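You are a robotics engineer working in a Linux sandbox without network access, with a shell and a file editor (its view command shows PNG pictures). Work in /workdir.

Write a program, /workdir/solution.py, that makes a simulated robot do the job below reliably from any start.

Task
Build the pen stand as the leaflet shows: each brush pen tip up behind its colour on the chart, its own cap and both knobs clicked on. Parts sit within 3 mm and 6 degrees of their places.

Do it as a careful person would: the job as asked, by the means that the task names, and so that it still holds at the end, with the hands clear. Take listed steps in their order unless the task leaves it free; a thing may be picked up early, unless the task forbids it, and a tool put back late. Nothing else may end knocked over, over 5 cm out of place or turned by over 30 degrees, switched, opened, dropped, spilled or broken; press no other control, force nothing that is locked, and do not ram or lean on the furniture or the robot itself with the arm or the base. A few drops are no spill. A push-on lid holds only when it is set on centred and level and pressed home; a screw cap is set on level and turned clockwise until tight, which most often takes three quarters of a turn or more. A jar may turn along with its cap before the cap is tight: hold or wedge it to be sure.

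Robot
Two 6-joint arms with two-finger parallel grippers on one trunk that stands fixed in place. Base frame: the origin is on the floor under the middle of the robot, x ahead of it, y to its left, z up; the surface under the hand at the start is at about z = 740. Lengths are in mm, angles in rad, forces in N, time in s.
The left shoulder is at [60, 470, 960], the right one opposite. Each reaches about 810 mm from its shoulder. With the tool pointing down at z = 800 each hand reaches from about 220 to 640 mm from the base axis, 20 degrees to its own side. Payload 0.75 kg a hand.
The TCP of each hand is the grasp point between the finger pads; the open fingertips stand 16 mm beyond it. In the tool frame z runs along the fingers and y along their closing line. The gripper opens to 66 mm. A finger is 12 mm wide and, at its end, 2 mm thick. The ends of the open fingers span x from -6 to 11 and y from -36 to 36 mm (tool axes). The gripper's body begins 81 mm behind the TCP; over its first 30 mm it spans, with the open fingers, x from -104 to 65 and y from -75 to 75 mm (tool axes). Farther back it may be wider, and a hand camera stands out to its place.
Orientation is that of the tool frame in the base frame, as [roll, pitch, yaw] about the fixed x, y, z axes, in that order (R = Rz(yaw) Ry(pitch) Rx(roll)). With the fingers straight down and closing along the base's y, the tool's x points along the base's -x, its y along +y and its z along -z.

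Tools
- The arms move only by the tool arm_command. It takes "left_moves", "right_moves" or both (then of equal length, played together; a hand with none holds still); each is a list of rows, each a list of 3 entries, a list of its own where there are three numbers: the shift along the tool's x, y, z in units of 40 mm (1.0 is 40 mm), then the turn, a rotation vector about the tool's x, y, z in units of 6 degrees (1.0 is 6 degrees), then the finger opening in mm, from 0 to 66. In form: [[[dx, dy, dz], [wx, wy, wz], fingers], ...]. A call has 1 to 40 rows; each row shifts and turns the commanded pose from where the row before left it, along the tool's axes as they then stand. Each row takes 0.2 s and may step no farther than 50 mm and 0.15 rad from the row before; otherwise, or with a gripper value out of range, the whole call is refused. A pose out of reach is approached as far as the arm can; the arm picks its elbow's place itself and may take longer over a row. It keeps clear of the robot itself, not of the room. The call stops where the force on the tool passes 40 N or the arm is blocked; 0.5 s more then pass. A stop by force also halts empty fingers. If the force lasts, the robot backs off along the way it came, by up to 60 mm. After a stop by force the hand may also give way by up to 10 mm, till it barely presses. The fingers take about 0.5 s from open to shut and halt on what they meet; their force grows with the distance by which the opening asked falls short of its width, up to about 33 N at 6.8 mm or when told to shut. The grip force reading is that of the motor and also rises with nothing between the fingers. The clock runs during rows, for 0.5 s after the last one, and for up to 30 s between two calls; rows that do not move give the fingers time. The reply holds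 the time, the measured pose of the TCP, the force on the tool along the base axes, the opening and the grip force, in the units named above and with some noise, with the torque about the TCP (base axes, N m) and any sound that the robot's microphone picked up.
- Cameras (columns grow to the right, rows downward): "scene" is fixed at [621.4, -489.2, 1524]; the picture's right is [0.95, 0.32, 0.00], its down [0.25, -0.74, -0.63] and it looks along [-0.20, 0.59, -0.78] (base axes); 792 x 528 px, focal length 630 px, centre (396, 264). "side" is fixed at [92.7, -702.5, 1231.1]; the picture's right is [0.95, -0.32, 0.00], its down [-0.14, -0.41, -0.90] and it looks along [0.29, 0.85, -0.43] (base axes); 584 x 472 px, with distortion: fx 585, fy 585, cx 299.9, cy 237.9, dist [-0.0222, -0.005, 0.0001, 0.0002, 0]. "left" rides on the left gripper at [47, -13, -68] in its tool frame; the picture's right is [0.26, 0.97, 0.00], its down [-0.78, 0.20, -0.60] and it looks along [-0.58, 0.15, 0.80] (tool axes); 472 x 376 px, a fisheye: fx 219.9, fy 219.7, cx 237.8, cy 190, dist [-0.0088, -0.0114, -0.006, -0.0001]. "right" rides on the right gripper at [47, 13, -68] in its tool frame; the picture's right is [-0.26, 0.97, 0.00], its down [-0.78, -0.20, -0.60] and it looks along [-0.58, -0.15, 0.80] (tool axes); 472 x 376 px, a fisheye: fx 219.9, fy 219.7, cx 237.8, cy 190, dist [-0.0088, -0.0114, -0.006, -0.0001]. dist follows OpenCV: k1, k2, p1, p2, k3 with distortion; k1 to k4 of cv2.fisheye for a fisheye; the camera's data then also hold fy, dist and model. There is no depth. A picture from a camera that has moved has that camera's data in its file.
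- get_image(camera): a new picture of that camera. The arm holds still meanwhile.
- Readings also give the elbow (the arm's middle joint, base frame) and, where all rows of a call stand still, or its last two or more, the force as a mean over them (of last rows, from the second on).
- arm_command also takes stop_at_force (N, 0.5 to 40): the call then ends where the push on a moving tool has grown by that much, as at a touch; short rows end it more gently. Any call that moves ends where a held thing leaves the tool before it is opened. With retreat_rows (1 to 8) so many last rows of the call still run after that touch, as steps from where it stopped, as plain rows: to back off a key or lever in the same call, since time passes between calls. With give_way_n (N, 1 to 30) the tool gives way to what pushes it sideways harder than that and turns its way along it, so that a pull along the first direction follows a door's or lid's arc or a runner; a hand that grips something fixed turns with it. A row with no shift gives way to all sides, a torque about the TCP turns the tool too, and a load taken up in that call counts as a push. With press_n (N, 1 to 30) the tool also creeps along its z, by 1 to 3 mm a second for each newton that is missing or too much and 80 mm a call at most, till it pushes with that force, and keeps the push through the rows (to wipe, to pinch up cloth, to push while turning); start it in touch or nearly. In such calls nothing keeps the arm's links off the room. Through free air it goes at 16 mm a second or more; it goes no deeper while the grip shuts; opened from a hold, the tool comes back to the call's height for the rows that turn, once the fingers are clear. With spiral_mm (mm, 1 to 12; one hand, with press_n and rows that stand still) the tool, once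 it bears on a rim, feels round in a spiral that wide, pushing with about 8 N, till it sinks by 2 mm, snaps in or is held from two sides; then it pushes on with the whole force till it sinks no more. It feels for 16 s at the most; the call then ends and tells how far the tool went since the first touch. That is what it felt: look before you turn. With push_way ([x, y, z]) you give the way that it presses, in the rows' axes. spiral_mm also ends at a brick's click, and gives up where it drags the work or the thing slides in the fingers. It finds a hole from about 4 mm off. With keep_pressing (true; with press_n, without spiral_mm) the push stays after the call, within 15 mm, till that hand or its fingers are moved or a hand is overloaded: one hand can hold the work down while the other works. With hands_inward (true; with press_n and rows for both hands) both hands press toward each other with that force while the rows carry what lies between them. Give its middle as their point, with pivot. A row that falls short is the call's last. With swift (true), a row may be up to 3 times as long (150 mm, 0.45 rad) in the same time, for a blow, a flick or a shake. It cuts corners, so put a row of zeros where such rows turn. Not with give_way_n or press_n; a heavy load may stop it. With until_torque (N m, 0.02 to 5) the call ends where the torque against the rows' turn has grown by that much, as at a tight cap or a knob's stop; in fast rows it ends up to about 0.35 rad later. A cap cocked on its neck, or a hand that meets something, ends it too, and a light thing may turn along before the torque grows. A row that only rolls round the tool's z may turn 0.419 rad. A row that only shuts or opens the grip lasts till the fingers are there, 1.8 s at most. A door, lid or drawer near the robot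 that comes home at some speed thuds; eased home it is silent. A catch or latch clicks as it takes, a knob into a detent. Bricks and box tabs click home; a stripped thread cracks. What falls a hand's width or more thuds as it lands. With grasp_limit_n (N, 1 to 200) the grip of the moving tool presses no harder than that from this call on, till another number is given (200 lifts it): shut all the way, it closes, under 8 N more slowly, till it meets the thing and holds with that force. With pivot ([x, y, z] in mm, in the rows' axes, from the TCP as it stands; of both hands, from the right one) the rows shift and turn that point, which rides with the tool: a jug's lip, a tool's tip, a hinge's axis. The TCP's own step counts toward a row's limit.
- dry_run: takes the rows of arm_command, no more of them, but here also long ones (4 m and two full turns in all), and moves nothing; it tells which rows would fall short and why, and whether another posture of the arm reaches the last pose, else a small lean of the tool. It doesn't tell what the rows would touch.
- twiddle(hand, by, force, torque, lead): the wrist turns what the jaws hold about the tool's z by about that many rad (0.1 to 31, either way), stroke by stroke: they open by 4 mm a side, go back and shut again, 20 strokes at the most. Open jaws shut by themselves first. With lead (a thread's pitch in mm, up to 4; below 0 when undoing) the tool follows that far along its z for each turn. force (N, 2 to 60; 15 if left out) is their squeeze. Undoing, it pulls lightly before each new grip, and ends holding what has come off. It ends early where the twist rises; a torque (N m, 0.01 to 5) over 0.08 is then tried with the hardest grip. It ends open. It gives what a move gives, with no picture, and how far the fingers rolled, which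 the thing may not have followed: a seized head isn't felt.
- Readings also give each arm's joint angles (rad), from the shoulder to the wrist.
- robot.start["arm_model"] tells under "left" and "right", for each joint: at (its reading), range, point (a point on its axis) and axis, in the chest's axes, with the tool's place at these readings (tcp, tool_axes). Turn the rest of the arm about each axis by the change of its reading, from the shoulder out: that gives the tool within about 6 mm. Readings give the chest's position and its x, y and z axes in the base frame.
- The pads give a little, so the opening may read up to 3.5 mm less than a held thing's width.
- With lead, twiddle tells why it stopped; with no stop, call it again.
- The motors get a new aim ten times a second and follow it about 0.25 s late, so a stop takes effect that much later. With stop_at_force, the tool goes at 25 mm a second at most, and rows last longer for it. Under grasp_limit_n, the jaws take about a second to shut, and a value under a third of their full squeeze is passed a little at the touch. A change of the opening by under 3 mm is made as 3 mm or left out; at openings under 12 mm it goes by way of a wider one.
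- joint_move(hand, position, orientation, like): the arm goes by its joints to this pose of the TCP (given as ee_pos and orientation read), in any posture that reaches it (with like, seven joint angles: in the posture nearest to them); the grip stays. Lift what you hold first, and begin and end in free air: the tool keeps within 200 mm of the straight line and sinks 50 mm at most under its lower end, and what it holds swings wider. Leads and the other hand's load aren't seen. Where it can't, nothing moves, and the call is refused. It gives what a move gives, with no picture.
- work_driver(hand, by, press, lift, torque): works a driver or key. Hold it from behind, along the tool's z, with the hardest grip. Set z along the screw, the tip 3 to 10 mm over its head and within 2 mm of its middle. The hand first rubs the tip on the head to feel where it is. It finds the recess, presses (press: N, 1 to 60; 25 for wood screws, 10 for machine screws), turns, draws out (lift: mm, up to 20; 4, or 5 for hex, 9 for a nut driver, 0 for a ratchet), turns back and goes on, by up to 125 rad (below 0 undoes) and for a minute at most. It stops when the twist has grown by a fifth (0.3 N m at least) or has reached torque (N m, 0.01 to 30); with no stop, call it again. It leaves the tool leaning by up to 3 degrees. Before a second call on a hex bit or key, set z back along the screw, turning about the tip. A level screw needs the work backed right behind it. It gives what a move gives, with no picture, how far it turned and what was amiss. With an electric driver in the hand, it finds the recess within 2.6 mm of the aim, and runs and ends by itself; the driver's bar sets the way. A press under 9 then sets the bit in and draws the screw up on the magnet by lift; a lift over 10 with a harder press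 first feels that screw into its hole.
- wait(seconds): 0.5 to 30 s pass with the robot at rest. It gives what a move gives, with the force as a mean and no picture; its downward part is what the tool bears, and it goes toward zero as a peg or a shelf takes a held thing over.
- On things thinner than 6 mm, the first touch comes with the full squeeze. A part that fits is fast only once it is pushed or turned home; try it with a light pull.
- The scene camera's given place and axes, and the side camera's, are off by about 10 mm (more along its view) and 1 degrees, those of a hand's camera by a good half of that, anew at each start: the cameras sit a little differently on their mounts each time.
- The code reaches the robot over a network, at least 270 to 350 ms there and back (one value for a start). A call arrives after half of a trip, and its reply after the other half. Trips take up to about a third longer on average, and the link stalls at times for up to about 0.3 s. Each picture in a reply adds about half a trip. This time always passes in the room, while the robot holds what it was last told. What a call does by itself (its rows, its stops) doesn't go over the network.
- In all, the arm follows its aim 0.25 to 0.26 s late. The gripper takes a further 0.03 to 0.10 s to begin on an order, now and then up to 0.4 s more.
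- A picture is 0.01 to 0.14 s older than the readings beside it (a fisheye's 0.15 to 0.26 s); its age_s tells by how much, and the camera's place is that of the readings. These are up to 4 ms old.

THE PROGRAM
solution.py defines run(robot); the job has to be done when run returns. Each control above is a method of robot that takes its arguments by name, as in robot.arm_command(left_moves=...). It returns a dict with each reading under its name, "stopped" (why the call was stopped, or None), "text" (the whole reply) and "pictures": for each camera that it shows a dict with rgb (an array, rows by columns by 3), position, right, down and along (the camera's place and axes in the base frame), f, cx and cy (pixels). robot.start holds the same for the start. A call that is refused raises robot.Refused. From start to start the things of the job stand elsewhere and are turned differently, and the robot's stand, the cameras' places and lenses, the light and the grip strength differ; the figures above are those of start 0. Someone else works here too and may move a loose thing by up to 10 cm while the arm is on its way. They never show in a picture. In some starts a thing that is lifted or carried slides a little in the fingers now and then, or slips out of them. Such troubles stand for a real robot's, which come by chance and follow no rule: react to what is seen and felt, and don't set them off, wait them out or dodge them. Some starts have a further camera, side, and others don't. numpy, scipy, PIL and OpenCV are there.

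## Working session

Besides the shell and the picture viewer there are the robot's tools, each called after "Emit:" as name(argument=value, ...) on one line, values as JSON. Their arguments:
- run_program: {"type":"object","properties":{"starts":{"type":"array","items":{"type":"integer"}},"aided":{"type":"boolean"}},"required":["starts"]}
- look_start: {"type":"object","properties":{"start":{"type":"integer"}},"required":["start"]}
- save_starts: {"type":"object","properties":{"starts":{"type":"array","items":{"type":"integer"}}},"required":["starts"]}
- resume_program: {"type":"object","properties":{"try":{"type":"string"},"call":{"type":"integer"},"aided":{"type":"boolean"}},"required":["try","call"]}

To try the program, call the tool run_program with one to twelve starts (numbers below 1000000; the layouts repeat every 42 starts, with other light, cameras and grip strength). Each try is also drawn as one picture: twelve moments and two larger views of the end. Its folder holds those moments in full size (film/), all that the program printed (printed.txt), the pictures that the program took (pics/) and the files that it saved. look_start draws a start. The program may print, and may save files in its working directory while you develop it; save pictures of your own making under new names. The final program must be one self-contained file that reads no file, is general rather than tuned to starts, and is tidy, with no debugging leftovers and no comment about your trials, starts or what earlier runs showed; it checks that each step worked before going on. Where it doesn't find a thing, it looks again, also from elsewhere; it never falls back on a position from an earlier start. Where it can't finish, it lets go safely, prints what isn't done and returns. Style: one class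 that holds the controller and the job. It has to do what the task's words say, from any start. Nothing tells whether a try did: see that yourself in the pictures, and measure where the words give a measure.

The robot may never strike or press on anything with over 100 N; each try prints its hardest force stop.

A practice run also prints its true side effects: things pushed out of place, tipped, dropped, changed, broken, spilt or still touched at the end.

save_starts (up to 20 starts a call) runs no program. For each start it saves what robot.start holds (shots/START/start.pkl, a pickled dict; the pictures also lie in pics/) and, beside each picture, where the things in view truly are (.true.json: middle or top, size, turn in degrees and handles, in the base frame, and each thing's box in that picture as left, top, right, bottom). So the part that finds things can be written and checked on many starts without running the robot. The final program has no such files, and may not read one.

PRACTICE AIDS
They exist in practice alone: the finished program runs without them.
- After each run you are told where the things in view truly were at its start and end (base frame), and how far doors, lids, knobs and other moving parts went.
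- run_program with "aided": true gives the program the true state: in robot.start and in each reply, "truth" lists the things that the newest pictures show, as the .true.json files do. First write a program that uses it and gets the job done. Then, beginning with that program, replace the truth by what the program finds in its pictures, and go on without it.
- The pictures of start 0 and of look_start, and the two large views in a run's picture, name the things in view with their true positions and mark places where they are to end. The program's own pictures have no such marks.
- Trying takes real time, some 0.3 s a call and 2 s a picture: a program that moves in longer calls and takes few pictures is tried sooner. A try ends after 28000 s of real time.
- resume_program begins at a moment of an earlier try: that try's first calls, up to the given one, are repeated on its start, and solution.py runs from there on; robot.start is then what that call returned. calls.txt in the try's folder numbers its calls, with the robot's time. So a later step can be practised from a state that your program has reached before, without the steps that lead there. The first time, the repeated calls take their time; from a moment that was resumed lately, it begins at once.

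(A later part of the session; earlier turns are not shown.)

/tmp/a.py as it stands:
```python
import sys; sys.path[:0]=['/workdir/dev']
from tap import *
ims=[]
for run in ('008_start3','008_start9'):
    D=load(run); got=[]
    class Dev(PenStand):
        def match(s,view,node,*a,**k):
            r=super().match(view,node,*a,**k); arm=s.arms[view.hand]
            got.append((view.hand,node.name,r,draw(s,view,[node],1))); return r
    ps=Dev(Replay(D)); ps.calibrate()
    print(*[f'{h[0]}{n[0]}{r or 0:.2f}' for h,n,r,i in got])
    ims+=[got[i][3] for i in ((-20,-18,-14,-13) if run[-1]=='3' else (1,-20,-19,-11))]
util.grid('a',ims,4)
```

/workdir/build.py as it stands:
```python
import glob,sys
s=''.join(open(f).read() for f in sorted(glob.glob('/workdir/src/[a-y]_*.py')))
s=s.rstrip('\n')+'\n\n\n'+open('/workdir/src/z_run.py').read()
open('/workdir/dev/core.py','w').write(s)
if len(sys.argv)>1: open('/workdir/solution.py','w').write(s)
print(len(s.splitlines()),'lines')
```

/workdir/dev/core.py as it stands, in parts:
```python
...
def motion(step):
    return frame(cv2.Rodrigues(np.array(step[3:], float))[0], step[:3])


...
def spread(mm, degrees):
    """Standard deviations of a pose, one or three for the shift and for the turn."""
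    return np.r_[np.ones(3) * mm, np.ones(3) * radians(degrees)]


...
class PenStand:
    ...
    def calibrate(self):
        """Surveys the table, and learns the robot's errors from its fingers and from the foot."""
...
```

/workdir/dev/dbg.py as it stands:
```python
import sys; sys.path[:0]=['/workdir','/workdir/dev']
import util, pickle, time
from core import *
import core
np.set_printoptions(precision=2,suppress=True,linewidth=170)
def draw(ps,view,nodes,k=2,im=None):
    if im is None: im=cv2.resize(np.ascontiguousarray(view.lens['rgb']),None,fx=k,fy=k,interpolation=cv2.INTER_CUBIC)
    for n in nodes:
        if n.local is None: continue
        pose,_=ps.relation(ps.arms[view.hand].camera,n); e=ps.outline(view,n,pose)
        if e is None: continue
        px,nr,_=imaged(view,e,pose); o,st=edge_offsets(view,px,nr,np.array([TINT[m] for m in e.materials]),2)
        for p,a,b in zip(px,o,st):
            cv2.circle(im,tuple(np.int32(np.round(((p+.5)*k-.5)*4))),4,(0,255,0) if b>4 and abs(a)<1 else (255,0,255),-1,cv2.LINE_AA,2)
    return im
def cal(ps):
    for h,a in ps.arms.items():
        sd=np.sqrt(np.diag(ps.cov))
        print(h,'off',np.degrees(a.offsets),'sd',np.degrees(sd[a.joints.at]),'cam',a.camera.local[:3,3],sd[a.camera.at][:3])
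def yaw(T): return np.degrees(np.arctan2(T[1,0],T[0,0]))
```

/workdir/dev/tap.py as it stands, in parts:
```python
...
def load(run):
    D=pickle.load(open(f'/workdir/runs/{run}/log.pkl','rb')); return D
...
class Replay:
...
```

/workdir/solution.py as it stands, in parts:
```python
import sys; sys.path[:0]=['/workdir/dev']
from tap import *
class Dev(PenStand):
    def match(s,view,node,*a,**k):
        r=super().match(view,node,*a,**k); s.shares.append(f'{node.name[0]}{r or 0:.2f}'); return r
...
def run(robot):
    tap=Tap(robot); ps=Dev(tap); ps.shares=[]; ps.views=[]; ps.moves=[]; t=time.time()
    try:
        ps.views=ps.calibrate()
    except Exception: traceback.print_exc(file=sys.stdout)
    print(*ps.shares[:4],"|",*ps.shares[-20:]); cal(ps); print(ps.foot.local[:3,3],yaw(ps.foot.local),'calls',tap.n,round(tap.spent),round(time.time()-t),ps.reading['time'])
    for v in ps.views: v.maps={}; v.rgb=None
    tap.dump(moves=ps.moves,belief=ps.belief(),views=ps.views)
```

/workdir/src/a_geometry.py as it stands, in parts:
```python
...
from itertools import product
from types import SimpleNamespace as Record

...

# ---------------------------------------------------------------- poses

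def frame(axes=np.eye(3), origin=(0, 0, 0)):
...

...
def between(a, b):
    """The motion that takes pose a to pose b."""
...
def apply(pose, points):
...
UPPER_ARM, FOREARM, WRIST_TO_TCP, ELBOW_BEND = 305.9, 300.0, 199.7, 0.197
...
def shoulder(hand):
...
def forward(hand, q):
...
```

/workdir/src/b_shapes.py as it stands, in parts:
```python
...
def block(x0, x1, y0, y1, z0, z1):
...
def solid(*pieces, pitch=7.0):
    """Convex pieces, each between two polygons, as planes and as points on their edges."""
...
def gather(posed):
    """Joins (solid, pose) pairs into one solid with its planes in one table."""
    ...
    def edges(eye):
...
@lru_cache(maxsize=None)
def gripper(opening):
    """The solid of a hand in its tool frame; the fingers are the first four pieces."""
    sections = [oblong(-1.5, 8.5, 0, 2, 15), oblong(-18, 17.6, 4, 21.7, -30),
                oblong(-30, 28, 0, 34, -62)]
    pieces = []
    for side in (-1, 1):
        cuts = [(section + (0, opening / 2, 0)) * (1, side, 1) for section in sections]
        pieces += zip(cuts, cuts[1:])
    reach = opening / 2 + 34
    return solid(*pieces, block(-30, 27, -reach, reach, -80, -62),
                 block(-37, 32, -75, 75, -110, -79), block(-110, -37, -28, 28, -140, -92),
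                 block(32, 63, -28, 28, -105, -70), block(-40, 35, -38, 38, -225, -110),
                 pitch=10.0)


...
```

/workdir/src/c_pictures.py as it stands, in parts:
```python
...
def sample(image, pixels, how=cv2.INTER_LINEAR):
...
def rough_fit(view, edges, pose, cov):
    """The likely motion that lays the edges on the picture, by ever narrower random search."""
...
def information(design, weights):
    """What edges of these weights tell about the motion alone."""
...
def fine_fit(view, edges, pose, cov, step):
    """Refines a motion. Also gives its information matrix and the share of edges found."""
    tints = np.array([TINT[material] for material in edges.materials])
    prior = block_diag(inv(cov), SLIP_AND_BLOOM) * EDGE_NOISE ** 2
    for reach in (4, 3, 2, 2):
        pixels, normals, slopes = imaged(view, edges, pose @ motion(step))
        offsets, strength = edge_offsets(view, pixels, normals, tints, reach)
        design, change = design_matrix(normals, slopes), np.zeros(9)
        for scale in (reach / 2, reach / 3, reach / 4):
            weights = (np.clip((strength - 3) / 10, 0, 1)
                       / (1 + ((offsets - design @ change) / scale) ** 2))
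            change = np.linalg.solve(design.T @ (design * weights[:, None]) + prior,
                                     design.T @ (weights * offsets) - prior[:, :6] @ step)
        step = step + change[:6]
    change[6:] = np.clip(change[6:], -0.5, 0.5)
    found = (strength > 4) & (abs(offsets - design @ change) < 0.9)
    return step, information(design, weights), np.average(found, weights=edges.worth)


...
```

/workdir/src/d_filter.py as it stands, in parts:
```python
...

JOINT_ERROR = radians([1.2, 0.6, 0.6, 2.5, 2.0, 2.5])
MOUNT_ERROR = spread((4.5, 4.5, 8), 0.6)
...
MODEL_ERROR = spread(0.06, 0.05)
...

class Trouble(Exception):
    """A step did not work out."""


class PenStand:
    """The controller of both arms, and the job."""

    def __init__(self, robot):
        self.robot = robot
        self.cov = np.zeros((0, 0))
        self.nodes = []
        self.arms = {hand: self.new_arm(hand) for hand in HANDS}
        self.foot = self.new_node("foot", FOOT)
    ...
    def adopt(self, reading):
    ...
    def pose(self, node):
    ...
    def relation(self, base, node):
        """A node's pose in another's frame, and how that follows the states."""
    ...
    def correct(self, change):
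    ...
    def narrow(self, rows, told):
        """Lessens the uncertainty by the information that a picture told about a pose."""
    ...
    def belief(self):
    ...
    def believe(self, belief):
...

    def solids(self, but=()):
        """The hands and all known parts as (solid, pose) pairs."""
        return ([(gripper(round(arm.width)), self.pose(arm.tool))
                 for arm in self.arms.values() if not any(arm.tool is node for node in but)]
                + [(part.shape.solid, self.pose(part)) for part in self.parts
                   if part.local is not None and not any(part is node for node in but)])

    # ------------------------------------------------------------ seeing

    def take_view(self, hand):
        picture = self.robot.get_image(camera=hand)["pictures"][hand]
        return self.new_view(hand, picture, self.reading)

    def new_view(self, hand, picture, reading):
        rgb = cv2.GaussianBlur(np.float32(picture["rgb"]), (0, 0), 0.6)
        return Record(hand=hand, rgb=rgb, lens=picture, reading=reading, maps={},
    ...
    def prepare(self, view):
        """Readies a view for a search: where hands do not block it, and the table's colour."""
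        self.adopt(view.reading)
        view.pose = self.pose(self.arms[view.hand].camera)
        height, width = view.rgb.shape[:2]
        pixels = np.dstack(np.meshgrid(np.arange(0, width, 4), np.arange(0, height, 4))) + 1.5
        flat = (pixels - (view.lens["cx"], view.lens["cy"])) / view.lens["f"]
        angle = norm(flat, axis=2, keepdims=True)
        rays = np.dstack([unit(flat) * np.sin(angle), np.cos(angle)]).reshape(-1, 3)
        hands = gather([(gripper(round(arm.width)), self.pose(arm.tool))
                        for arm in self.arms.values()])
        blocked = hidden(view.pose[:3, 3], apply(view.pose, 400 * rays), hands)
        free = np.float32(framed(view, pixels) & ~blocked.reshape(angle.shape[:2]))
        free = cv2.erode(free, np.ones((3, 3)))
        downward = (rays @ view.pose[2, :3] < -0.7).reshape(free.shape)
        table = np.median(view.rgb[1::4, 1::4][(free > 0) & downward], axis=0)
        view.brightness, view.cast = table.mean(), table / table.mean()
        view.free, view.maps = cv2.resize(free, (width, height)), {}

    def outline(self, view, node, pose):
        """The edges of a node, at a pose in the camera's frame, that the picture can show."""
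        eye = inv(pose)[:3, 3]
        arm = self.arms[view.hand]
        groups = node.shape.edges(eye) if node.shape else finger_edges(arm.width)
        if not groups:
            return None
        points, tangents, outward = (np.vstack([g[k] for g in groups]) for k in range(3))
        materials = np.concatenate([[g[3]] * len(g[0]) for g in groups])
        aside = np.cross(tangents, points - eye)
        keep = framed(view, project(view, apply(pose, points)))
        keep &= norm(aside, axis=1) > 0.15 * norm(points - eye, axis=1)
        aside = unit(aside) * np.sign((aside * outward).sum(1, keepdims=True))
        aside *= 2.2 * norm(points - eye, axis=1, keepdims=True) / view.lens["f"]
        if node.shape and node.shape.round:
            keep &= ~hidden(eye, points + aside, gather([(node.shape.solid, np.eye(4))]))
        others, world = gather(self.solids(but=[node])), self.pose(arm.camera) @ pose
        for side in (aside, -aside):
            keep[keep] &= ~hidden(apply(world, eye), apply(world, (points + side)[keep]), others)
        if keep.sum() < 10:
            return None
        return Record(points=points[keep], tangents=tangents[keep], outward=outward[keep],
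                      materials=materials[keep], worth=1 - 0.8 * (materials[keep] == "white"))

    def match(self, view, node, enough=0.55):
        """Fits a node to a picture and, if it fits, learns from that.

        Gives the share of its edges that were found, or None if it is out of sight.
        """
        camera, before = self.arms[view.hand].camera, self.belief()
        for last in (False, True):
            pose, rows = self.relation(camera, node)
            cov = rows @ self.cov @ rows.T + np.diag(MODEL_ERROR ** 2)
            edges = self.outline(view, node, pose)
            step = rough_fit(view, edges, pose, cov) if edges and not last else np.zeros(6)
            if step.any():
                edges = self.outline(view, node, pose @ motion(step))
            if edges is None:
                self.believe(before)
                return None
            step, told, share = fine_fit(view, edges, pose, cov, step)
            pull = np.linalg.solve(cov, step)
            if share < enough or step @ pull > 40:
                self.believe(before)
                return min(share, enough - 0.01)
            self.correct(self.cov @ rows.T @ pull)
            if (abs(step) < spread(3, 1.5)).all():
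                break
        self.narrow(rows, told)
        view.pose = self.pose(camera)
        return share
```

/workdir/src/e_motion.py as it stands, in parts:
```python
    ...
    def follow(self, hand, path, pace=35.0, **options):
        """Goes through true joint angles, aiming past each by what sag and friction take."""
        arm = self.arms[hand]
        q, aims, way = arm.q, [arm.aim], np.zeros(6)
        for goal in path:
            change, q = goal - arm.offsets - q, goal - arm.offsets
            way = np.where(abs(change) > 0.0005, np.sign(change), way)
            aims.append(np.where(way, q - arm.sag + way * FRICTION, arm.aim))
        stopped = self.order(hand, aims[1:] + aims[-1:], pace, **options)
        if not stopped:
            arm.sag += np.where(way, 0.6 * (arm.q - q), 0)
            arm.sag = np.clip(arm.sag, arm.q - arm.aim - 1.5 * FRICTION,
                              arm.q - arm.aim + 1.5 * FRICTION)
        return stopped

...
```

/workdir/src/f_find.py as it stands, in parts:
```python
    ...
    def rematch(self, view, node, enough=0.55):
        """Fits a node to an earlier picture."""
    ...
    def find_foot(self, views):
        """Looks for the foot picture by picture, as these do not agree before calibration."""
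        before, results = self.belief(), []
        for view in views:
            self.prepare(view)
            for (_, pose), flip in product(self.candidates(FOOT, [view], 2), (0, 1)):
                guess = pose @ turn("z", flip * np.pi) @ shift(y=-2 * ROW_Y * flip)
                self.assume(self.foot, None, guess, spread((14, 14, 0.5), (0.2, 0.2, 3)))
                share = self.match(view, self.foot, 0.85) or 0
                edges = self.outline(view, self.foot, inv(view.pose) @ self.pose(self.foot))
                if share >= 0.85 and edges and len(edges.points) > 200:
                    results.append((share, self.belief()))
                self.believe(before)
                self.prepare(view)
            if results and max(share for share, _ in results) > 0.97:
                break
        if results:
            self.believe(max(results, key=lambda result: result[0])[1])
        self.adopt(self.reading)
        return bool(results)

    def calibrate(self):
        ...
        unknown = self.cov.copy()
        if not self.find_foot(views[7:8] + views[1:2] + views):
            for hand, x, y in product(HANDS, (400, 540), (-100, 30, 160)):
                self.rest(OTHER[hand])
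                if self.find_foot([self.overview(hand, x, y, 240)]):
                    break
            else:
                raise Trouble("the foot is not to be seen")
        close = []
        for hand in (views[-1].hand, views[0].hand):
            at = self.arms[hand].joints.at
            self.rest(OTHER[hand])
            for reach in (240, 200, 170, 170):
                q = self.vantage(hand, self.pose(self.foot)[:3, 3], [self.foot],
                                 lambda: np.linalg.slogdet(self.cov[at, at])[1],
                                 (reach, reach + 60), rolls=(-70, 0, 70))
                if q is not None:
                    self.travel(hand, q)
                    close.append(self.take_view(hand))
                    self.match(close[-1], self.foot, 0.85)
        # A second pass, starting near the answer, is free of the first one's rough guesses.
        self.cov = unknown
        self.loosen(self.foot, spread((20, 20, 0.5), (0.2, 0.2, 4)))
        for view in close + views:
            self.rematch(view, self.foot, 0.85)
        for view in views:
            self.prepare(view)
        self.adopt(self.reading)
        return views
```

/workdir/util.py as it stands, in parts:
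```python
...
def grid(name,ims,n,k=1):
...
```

View /workdir/v/a.png

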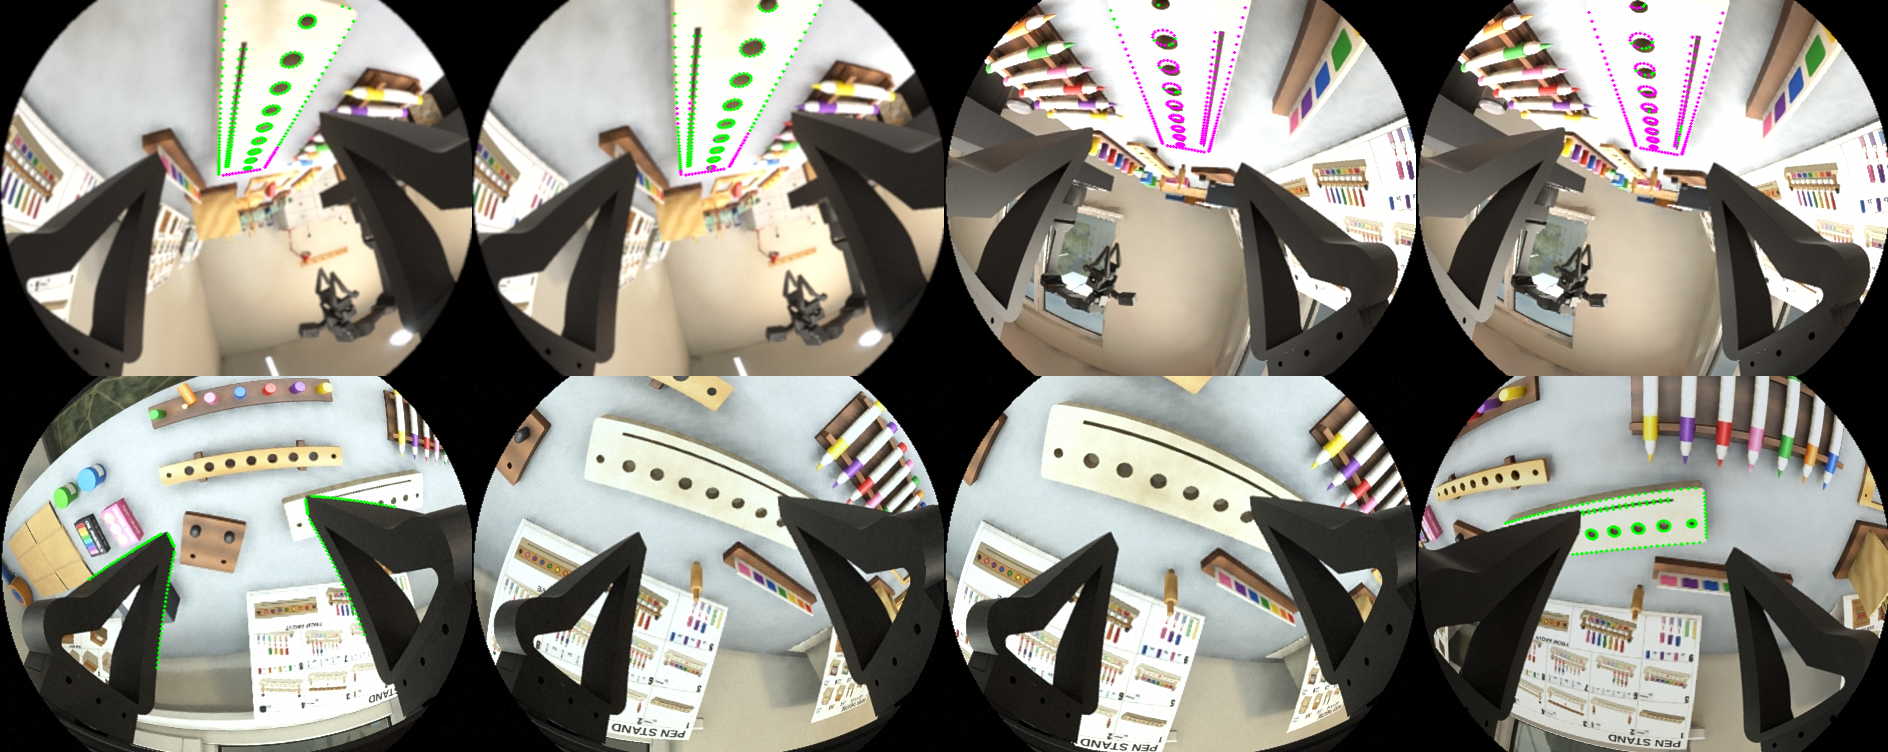

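```bash
cd /workdir/src; python3 - <<'E'
s=open('c_pictures.py').read()
s=s.replace('''    change[6:] = np.clip(change[6:], -0.5, 0.5)
    found = (strength > 4) & (abs(offsets - design @ change) < 0.9)
    return step, information(design, weights), np.average(found, weights=edges.worth)
''','''    change[6:] = np.clip(change[6:], -0.8, 0.8)
    found = (strength > 4) & (abs(offsets - design @ change) < 0.9)
    sides = sample(view.rgb, pixels[:, None] + normals[:, None] * np.array([[-2], [2]]))
    burnt = ~found & (sides[..., :2].min((1, 2)) > 235)
    share = np.average(found, weights=edges.worth * (1 - 0.9 * burnt))
    return step, information(design, weights), share
''')
open('c_pictures.py','w').write(s)
s=open('b_shapes.py').read()
s=s.replace('''def gripper(opening):
    """The solid of a hand in its tool frame; the fingers are the first four pieces."""''','''def gripper(opening, whole=True):
    """The solid of a hand, or of its fingers alone, in its tool frame."""''')
s=s.replace('''    return solid(*pieces, block(-30, 27, -reach, reach, -80, -62),
                 block(-37, 32, -75, 75, -110, -79), block(-110, -37, -28, 28, -140, -92),
                 block(32, 63, -28, 28, -105, -70), block(-40, 35, -38, 38, -225, -110),
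                 pitch=10.0)''','''    body = (block(-30, 27, -reach, reach, -80, -62), block(-37, 32, -75, 75, -110, -79),
            block(-110, -37, -28, 28, -140, -92), block(32, 63, -28, 28, -105, -70),
            block(-40, 35, -38, 38, -225, -110))
    return solid(*pieces, *body * whole, pitch=10.0)''')
open('b_shapes.py','w').write(s)
s=open('d_filter.py').read()
a=s.index("    def solids(self"); b=s.index("    # ------------------------------------------------------------ seeing")
s=s[:a]+'''    def solids(self, but=(), seen_by=None):
        """The hands and all known parts as (solid, pose) pairs."""
        things = [(arm.tool, gripper(round(arm.width), hand != seen_by))
                  for hand, arm in self.arms.items()]
        things += [(part, part.shape.solid) for part in self.parts if part.local is not None]
        return [(body, self.pose(node)) for node, body in things if node not in but]

'''+s[b:]
s=s.replace('''        hands = gather([(gripper(round(arm.width)), self.pose(arm.tool))
                        for arm in self.arms.values()])
''','''        hands = gather(self.solids(self.parts, view.hand))
''').replace("gather(self.solids(but=[node]))","gather(self.solids([node], view.hand))")
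s=s.replace('''class Trouble(Exception):''','''class Record(SimpleNamespace):
    """A bag of values that equals only itself."""
    __eq__, __ne__, __hash__ = object.__eq__, object.__ne__, object.__hash__


class Trouble(Exception):''')
a=s.index("class Record("); b=s.index("class PenStand")
blk=s[a:b]; s=s[:a]+s[b:]
open('d_filter.py','w').write(s)
s=open('a_geometry.py').read()
s=s.replace("from types import SimpleNamespace as Record","from types import SimpleNamespace")
s=s.replace("# ---------------------------------------------------------------- poses",blk+"# ---------------------------------------------------------------- poses")
open('a_geometry.py','w').write(s)
s=open('f_find.py').read()
s=s.replace("self.match(close[-1], self.foot, 0.85)","self.match(close[-1], self.foot, 0.8)").replace("self.rematch(view, self.foot, 0.85)","self.rematch(view, self.foot, 0.8)")
open('f_find.py','w').write(s)
E
cd /workdir; python3 build.py; OMP_NUM_THREADS=1 python3 /tmp/a.py 2>&1 | tail -4
cat > /tmp/b.py <<'E'
import sys; sys.path[:0]=['/workdir/dev']
from tap import *
R=[]
for run in ('008_start0','008_start3','008_start11'):
    D=load(run); last={}
    for h,path,aim,q,off,sag in D['moves']:
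        goal=path[-1]-off; prev=path[-2]-off if len(path)>1 else last.get(h,goal)
        last[h]=q; e=between(forward(h,goal),forward(h,q)); T=forward(h,goal)
        D_=norm(apply(T,(0,0,-WRIST_TO_TCP))-shoulder(h))
        if run[-1]=='0': print(h[0],len(path),int(D_),np.int32(np.sign(goal-prev)),'meas-aim',np.degrees(q-aim),'err',np.degrees(q-goal),round(norm(e[:3]),1))
E
python3 /tmp/b.py
```

```text
1097 lines
lt1.00 rt1.00 rf0.56 rf0.36 rf0.29 rf0.56 lf0.71 lf0.46 lf1.00 lf0.65 rf0.89 rf0.86 rf0.87 rf0.74 lf0.98 lf1.00 lf0.97 lf0.97 rf0.89 rf0.86 rf0.87 rf0.75 lf0.98 lf1.00 lf0.97 lf0.97 lf1.00 lf1.00 lf0.96 lf0.96 lf1.00 lf1.00 rf0.98 rf0.87 rf0.76 rf0.00 rf0.33 rf0.00
lt1.00 rt1.00 rf0.68 rf0.40 rf0.40 rf0.68 lf0.35 lf0.64 lf0.35 lf0.55 lf0.56 lf0.43 lf0.56 lf0.36 lf0.34 lf0.63 lf0.35 lf0.55 lf0.99 lf0.77 lf0.77 lf0.99 rf1.00 rf1.00 rf1.00 rf1.00 lf0.99 lf0.99 lf0.99 lf1.00 rf1.00 rf1.00 rf1.00 rf1.00 lf0.99 lf0.99 lf0.99 lf1.00 lf1.00 lf1.00 lf0.99 lf0.00 lf1.00 lf0.00 rf1.00 rf1.00 rf0.97 rf1.00 rf1.00 rf1.00
l 1 368 [0 0 0 0 0 0] meas-aim [ 0.24  0.64 -0.21  0.   -0.14  0.19] err [ 0.34 -0.66  0.29 -0.3  -0.44  0.49] 2.5
r 1 522 [0 0 0 0 0 0] meas-aim [-0.02 -0.03 -0.44  0.57  0.2  -0.03] err [-0.12  0.27  0.06  0.27 -0.1  -0.33] 3.1
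r 1 533 [ 1 -1 -1  1  1 -1] meas-aim [ 0.11  1.31  0.07 -0.02  0.02  0.13] err [ 0.28 -0.15 -0.47  0.12  0.38  0.03] 4.9
r 1 472 [ 1 -1  1  1 -1  1] meas-aim [ 0.12  0.99 -0.26 -0.28 -0.09  0.02] err [ 0.13 -0.38  0.48 -0.21 -0.56  0.5 ] 0.7
r 1 324 [-1 -1  1  1 -1 -1] meas-aim [-0.08  0.04  0.23  0.32 -0.21 -0.38] err [-0.35 -1.1   0.68  0.52 -0.34 -0.79] 3.0
r 1 449 [-1  1 -1 -1  1 -1] meas-aim [-0.31 -0.35  0.16  0.84  0.16 -0.53] err [-0.37  0.77 -0.79  0.12  0.83 -0.48] 3.0
r 1 531 [-1  1 -1 -1  1 -1] meas-aim [ 0.06 -0.36  1.12  0.93 -0.51  0.06] err [ 0.22  0.3   0.64  0.14 -0.34  0.4 ] 6.9
r 1 368 [ 1 -1  1 -1 -1  1] meas-aim [-0.46  0.69 -0.73  0.76  0.08 -0.54] err [-0.27 -0.44 -0.6  -0.11 -0.14  0.15] 6.8
l 1 521 [ 1  1 -1 -1 -1 -1] meas-aim [-0.05 -0.12  0.35 -0.09  0.61  0.16] err [-0.15  0.58 -0.33 -0.21  0.57 -0.43] 5.1
l 1 533 [ 1 -1 -1  1  1 -1] meas-aim [ 0.    1.35  0.65 -0.68 -0.38  0.29] err [ 0.    0.1   0.17 -0.08 -0.24 -0.04] 1.8
l 1 472 [ 1 -1  1  1  1  1] meas-aim [-0.08  1.4  -0.5  -0.67 -0.13  0.26] err [-0.08  0.09 -0.08 -0.02  0.15  0.55] 0.8
l 1 323 [-1 -1  1  1 -1 -1] meas-aim [ 0.3   0.75 -0.46 -0.3   0.01  0.09] err [ 0.15 -0.62  0.    0.35 -0.4  -0.55] 3.8
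l 1 449 [-1  1 -1 -1  1 -1] meas-aim [ 0.15  0.03  0.77 -0.12 -0.97  0.28] err [-0.1   0.64  0.23 -0.06 -0.54 -0.03] 5.9
l 1 530 [-1  1 -1 -1  1 -1] meas-aim [-0.16 -0.56  1.06  0.25 -0.29 -0.16] err [-0.35 -0.33  0.39  0.35  0.53 -0.45] 4.0
l 1 346 [ 1 -1  1  1 -1 -1] meas-aim [-0.36  0.61 -0.44 -0.73  0.35  0.27] err [-0.14 -0.57 -0.35 -0.24  0.25  0.25] 6.6
l 3 328 [ 0  1  1 -1 -1  1] meas-aim [-0.26 -0.1  -0.15 -0.88  0.57  0.58] err [ 0.05  0.66  0.15 -0.85  0.32  1.01] 4.1
l 2 585 [ 0  1  1 -1 -1 -1] meas-aim [ 0.08 -0.85  1.06 -0.38  0.02  0.1 ] err [ 0.15 -0.48  1.27  0.16 -0.42 -0.68] 3.5
l 3 490 [ 0  1  1 -1 -1  1] meas-aim [-0.19  0.41 -0.54 -0.4   0.07  0.15] err [-0.01  1.07 -1.09  0.05 -0.12  0.39] 6.1
l 1 370 [-1 -1  1  1 -1 -1] meas-aim [ 0.41  0.08  0.3  -0.51 -0.4   0.79] err [ 0.39 -1.5   0.6   0.5  -0.51  0.2 ] 6.6
r 2 594 [-1  1 -1 -1  1  1] meas-aim [ 0.07  0.02 -0.17  0.3   0.29 -0.15] err [ 0.48  0.76 -0.68 -0.51  0.75  0.45] 7.7
r 3 444 [ 0  1  1 -1 -1  1] meas-aim [ 0.08 -0.09 -0.56 -0.53  0.52  0.64] err [ 0.21  0.2   0.34 -1.03 -0.07  0.98] 2.5
r 1 476 [-1  1 -1  1  1  1] meas-aim [ 0.12 -0.13 -0.09 -0.16  0.46 -0.47] err [-0.08  0.04 -0.4   0.56  0.52 -0.73] 1.9
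r 3 464 [-1  1  1  1 -1 -1] meas-aim [ 0.09 -0.28 -0.46  0.39  0.4  -0.28] err [-0.06 -0.14  0.47  0.77 -0.46 -0.56] 1.3
```

```bash
cd /workdir; cat > /tmp/a.py <<'E'
import sys; sys.path[:0]=['/workdir/dev']
from tap import *
D=load('008_start3'); got=[]
class Dev(PenStand):
    def match(s,view,node,*a,**k):
        r=super().match(view,node,*a,**k); arm=s.arms[view.hand]
        got.append((view.hand,node.name,r,draw(s,view,[node],2))); return r
ps=Dev(Replay(D)); ps.calibrate(); cal(ps)
util.grid('a',[got[i][3][:420] for i in (-20,-17,-6,-4)],2)
E
OMP_NUM_THREADS=1 python3 /tmp/a.py 2>&1 | tail
```

```text
left off [-1.48  0.2  -0.42 -0.   -0.22  2.05] sd [0.07 0.11 0.16 0.06 0.09 0.13] cam [ 45.94  -4.47 -68.75] [0.18 0.17 0.24]
right off [ 0.22  0.33 -0.31 -5.59 -1.15  3.42] sd [0.07 0.17 0.28 0.12 0.18 0.18] cam [ 37.41   9.18 -63.56] [0.17 0.16 0.22]
```

View /workdir/v/a.png

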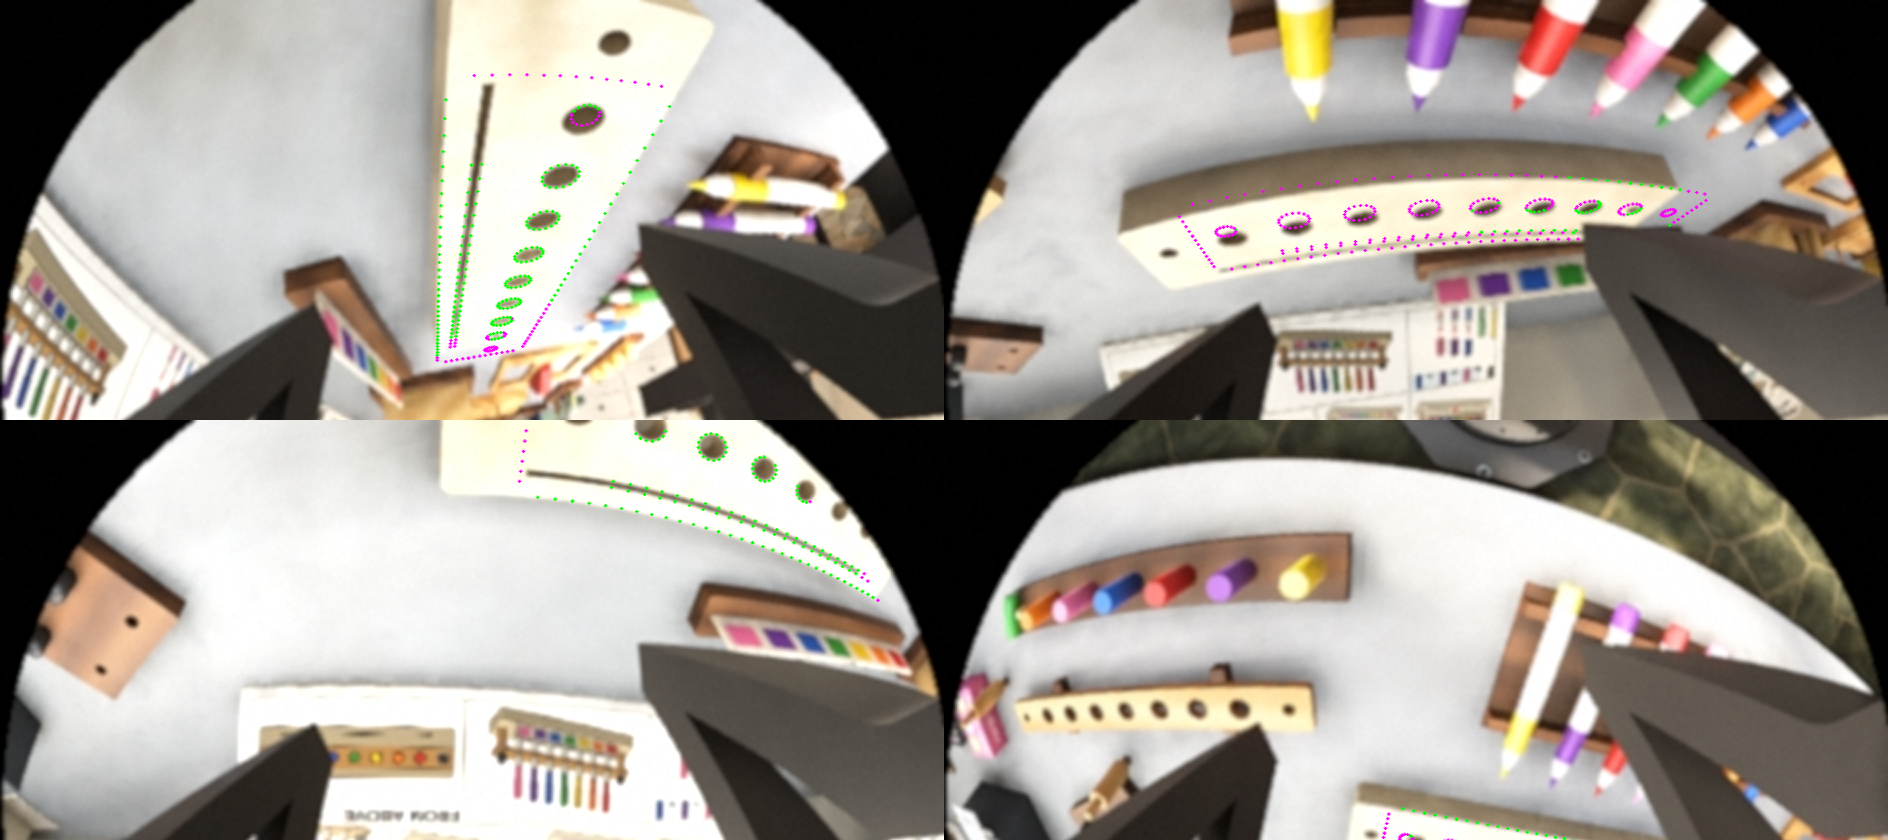

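```bash
cd /workdir/src; python3 - <<'E'
s=open('d_filter.py').read()
a=s.index("    def match(self")
s=s[:a]+'''    def match(self, view, node, enough=0.55):
        """Fits a node to a picture and, if it fits, learns from that.

        Gives the share of its edges that were found, or None if it is out of sight.
        """
        camera, before = self.arms[view.hand].camera, self.belief()
        for last in (False, True):
            pose, rows = self.relation(camera, node)
            cov = rows @ self.cov @ rows.T + np.diag(MODEL_ERROR ** 2)
            edges, fits = self.outline(view, node, pose), []
            guesses = [rough_fit(view, edges, pose, cov) if edges and not last else np.zeros(6)]
            if node in (self.foot, self.deck) and cov[0, 0] > 4 ** 2 and not last:
                # A row of holes also fits when it is one hole off.
                guesses += [guesses[0] + (pitch, 0, 0, 0, 0, 0) for pitch in (-32, 32)]
            for step in guesses:
                if step.any():
                    edges = self.outline(view, node, pose @ motion(step))
                if edges:
                    fits.append(fine_fit(view, edges, pose, cov, step))
            if not fits:
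                self.believe(before)
                return None
            step, told, share = max(fits, key=lambda fit: fit[2])
            pull = np.linalg.solve(cov, step)
            if share < enough or step @ pull > 40:
                self.believe(before)
                return min(share, enough - 0.01)
            self.correct(self.cov @ rows.T @ pull)
            if (abs(step) < spread(3, 1.5)).all():
                break
        self.narrow(rows, told)
        return share

'''
s=s.replace("radians([1.2, 0.6, 0.6, 2.5, 2.0, 2.5])","radians([1.2, 0.6, 0.6, 3.0, 2.0, 3.0])")
open('d_filter.py','w').write(s)
s=open('f_find.py').read()
s=s.replace('''        close = []
''','''        for view in sorted(views, key=lambda view: norm((view.pose - self.foot.local)[:3, 3])):
            self.rematch(view, self.foot, 0.95)
        self.adopt(self.reading)
        close = []
''')
s=s.replace('''                edges = self.outline(view, self.foot, inv(view.pose) @ self.pose(self.foot))
''','''                pose, _ = self.relation(self.arms[view.hand].camera, self.foot)
                edges = self.outline(view, self.foot, pose)
''').replace('''                self.believe(before)
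                self.prepare(view)
''','''                self.believe(before)
''').replace('''        before, results = self.belief(), []
        for view in views:
            self.prepare(view)
''','''        results = []
        for view in views:
            self.prepare(view)
            before = self.belief()
''')
open('f_find.py','w').write(s)
s=open('e_motion.py').read()
s=s.replace('''            arm.sag += np.where(way, 0.6 * (arm.q - q), 0)
''','''            arm.sag += np.where(way, 0.5 * (arm.q - q), 0) * (pace < 15)
''')
open('e_motion.py','w').write(s)
E
cd /workdir; python3 build.py; OMP_NUM_THREADS=1 python3 /tmp/a.py 2>&1 | tail -3; sed -i 's/\*ps.shares\[:4\],"|",\*ps.shares\[-20:\]/*ps.shares[:2],"|",*[x[1:] for x in ps.shares[-20:]]/' solution.py
```

```text
1106 lines
left off [-0.21  0.23 -0.5   0.03 -0.18  2.17] sd [0.06 0.11 0.15 0.06 0.09 0.13] cam [ 45.71  -4.74 -68.58] [0.17 0.17 0.24]
right off [ 2.08  0.86 -0.67 -4.8  -2.17  5.37] sd [0.06 0.12 0.17 0.08 0.1  0.13] cam [ 37.32   9.69 -62.83] [0.15 0.16 0.21]
```

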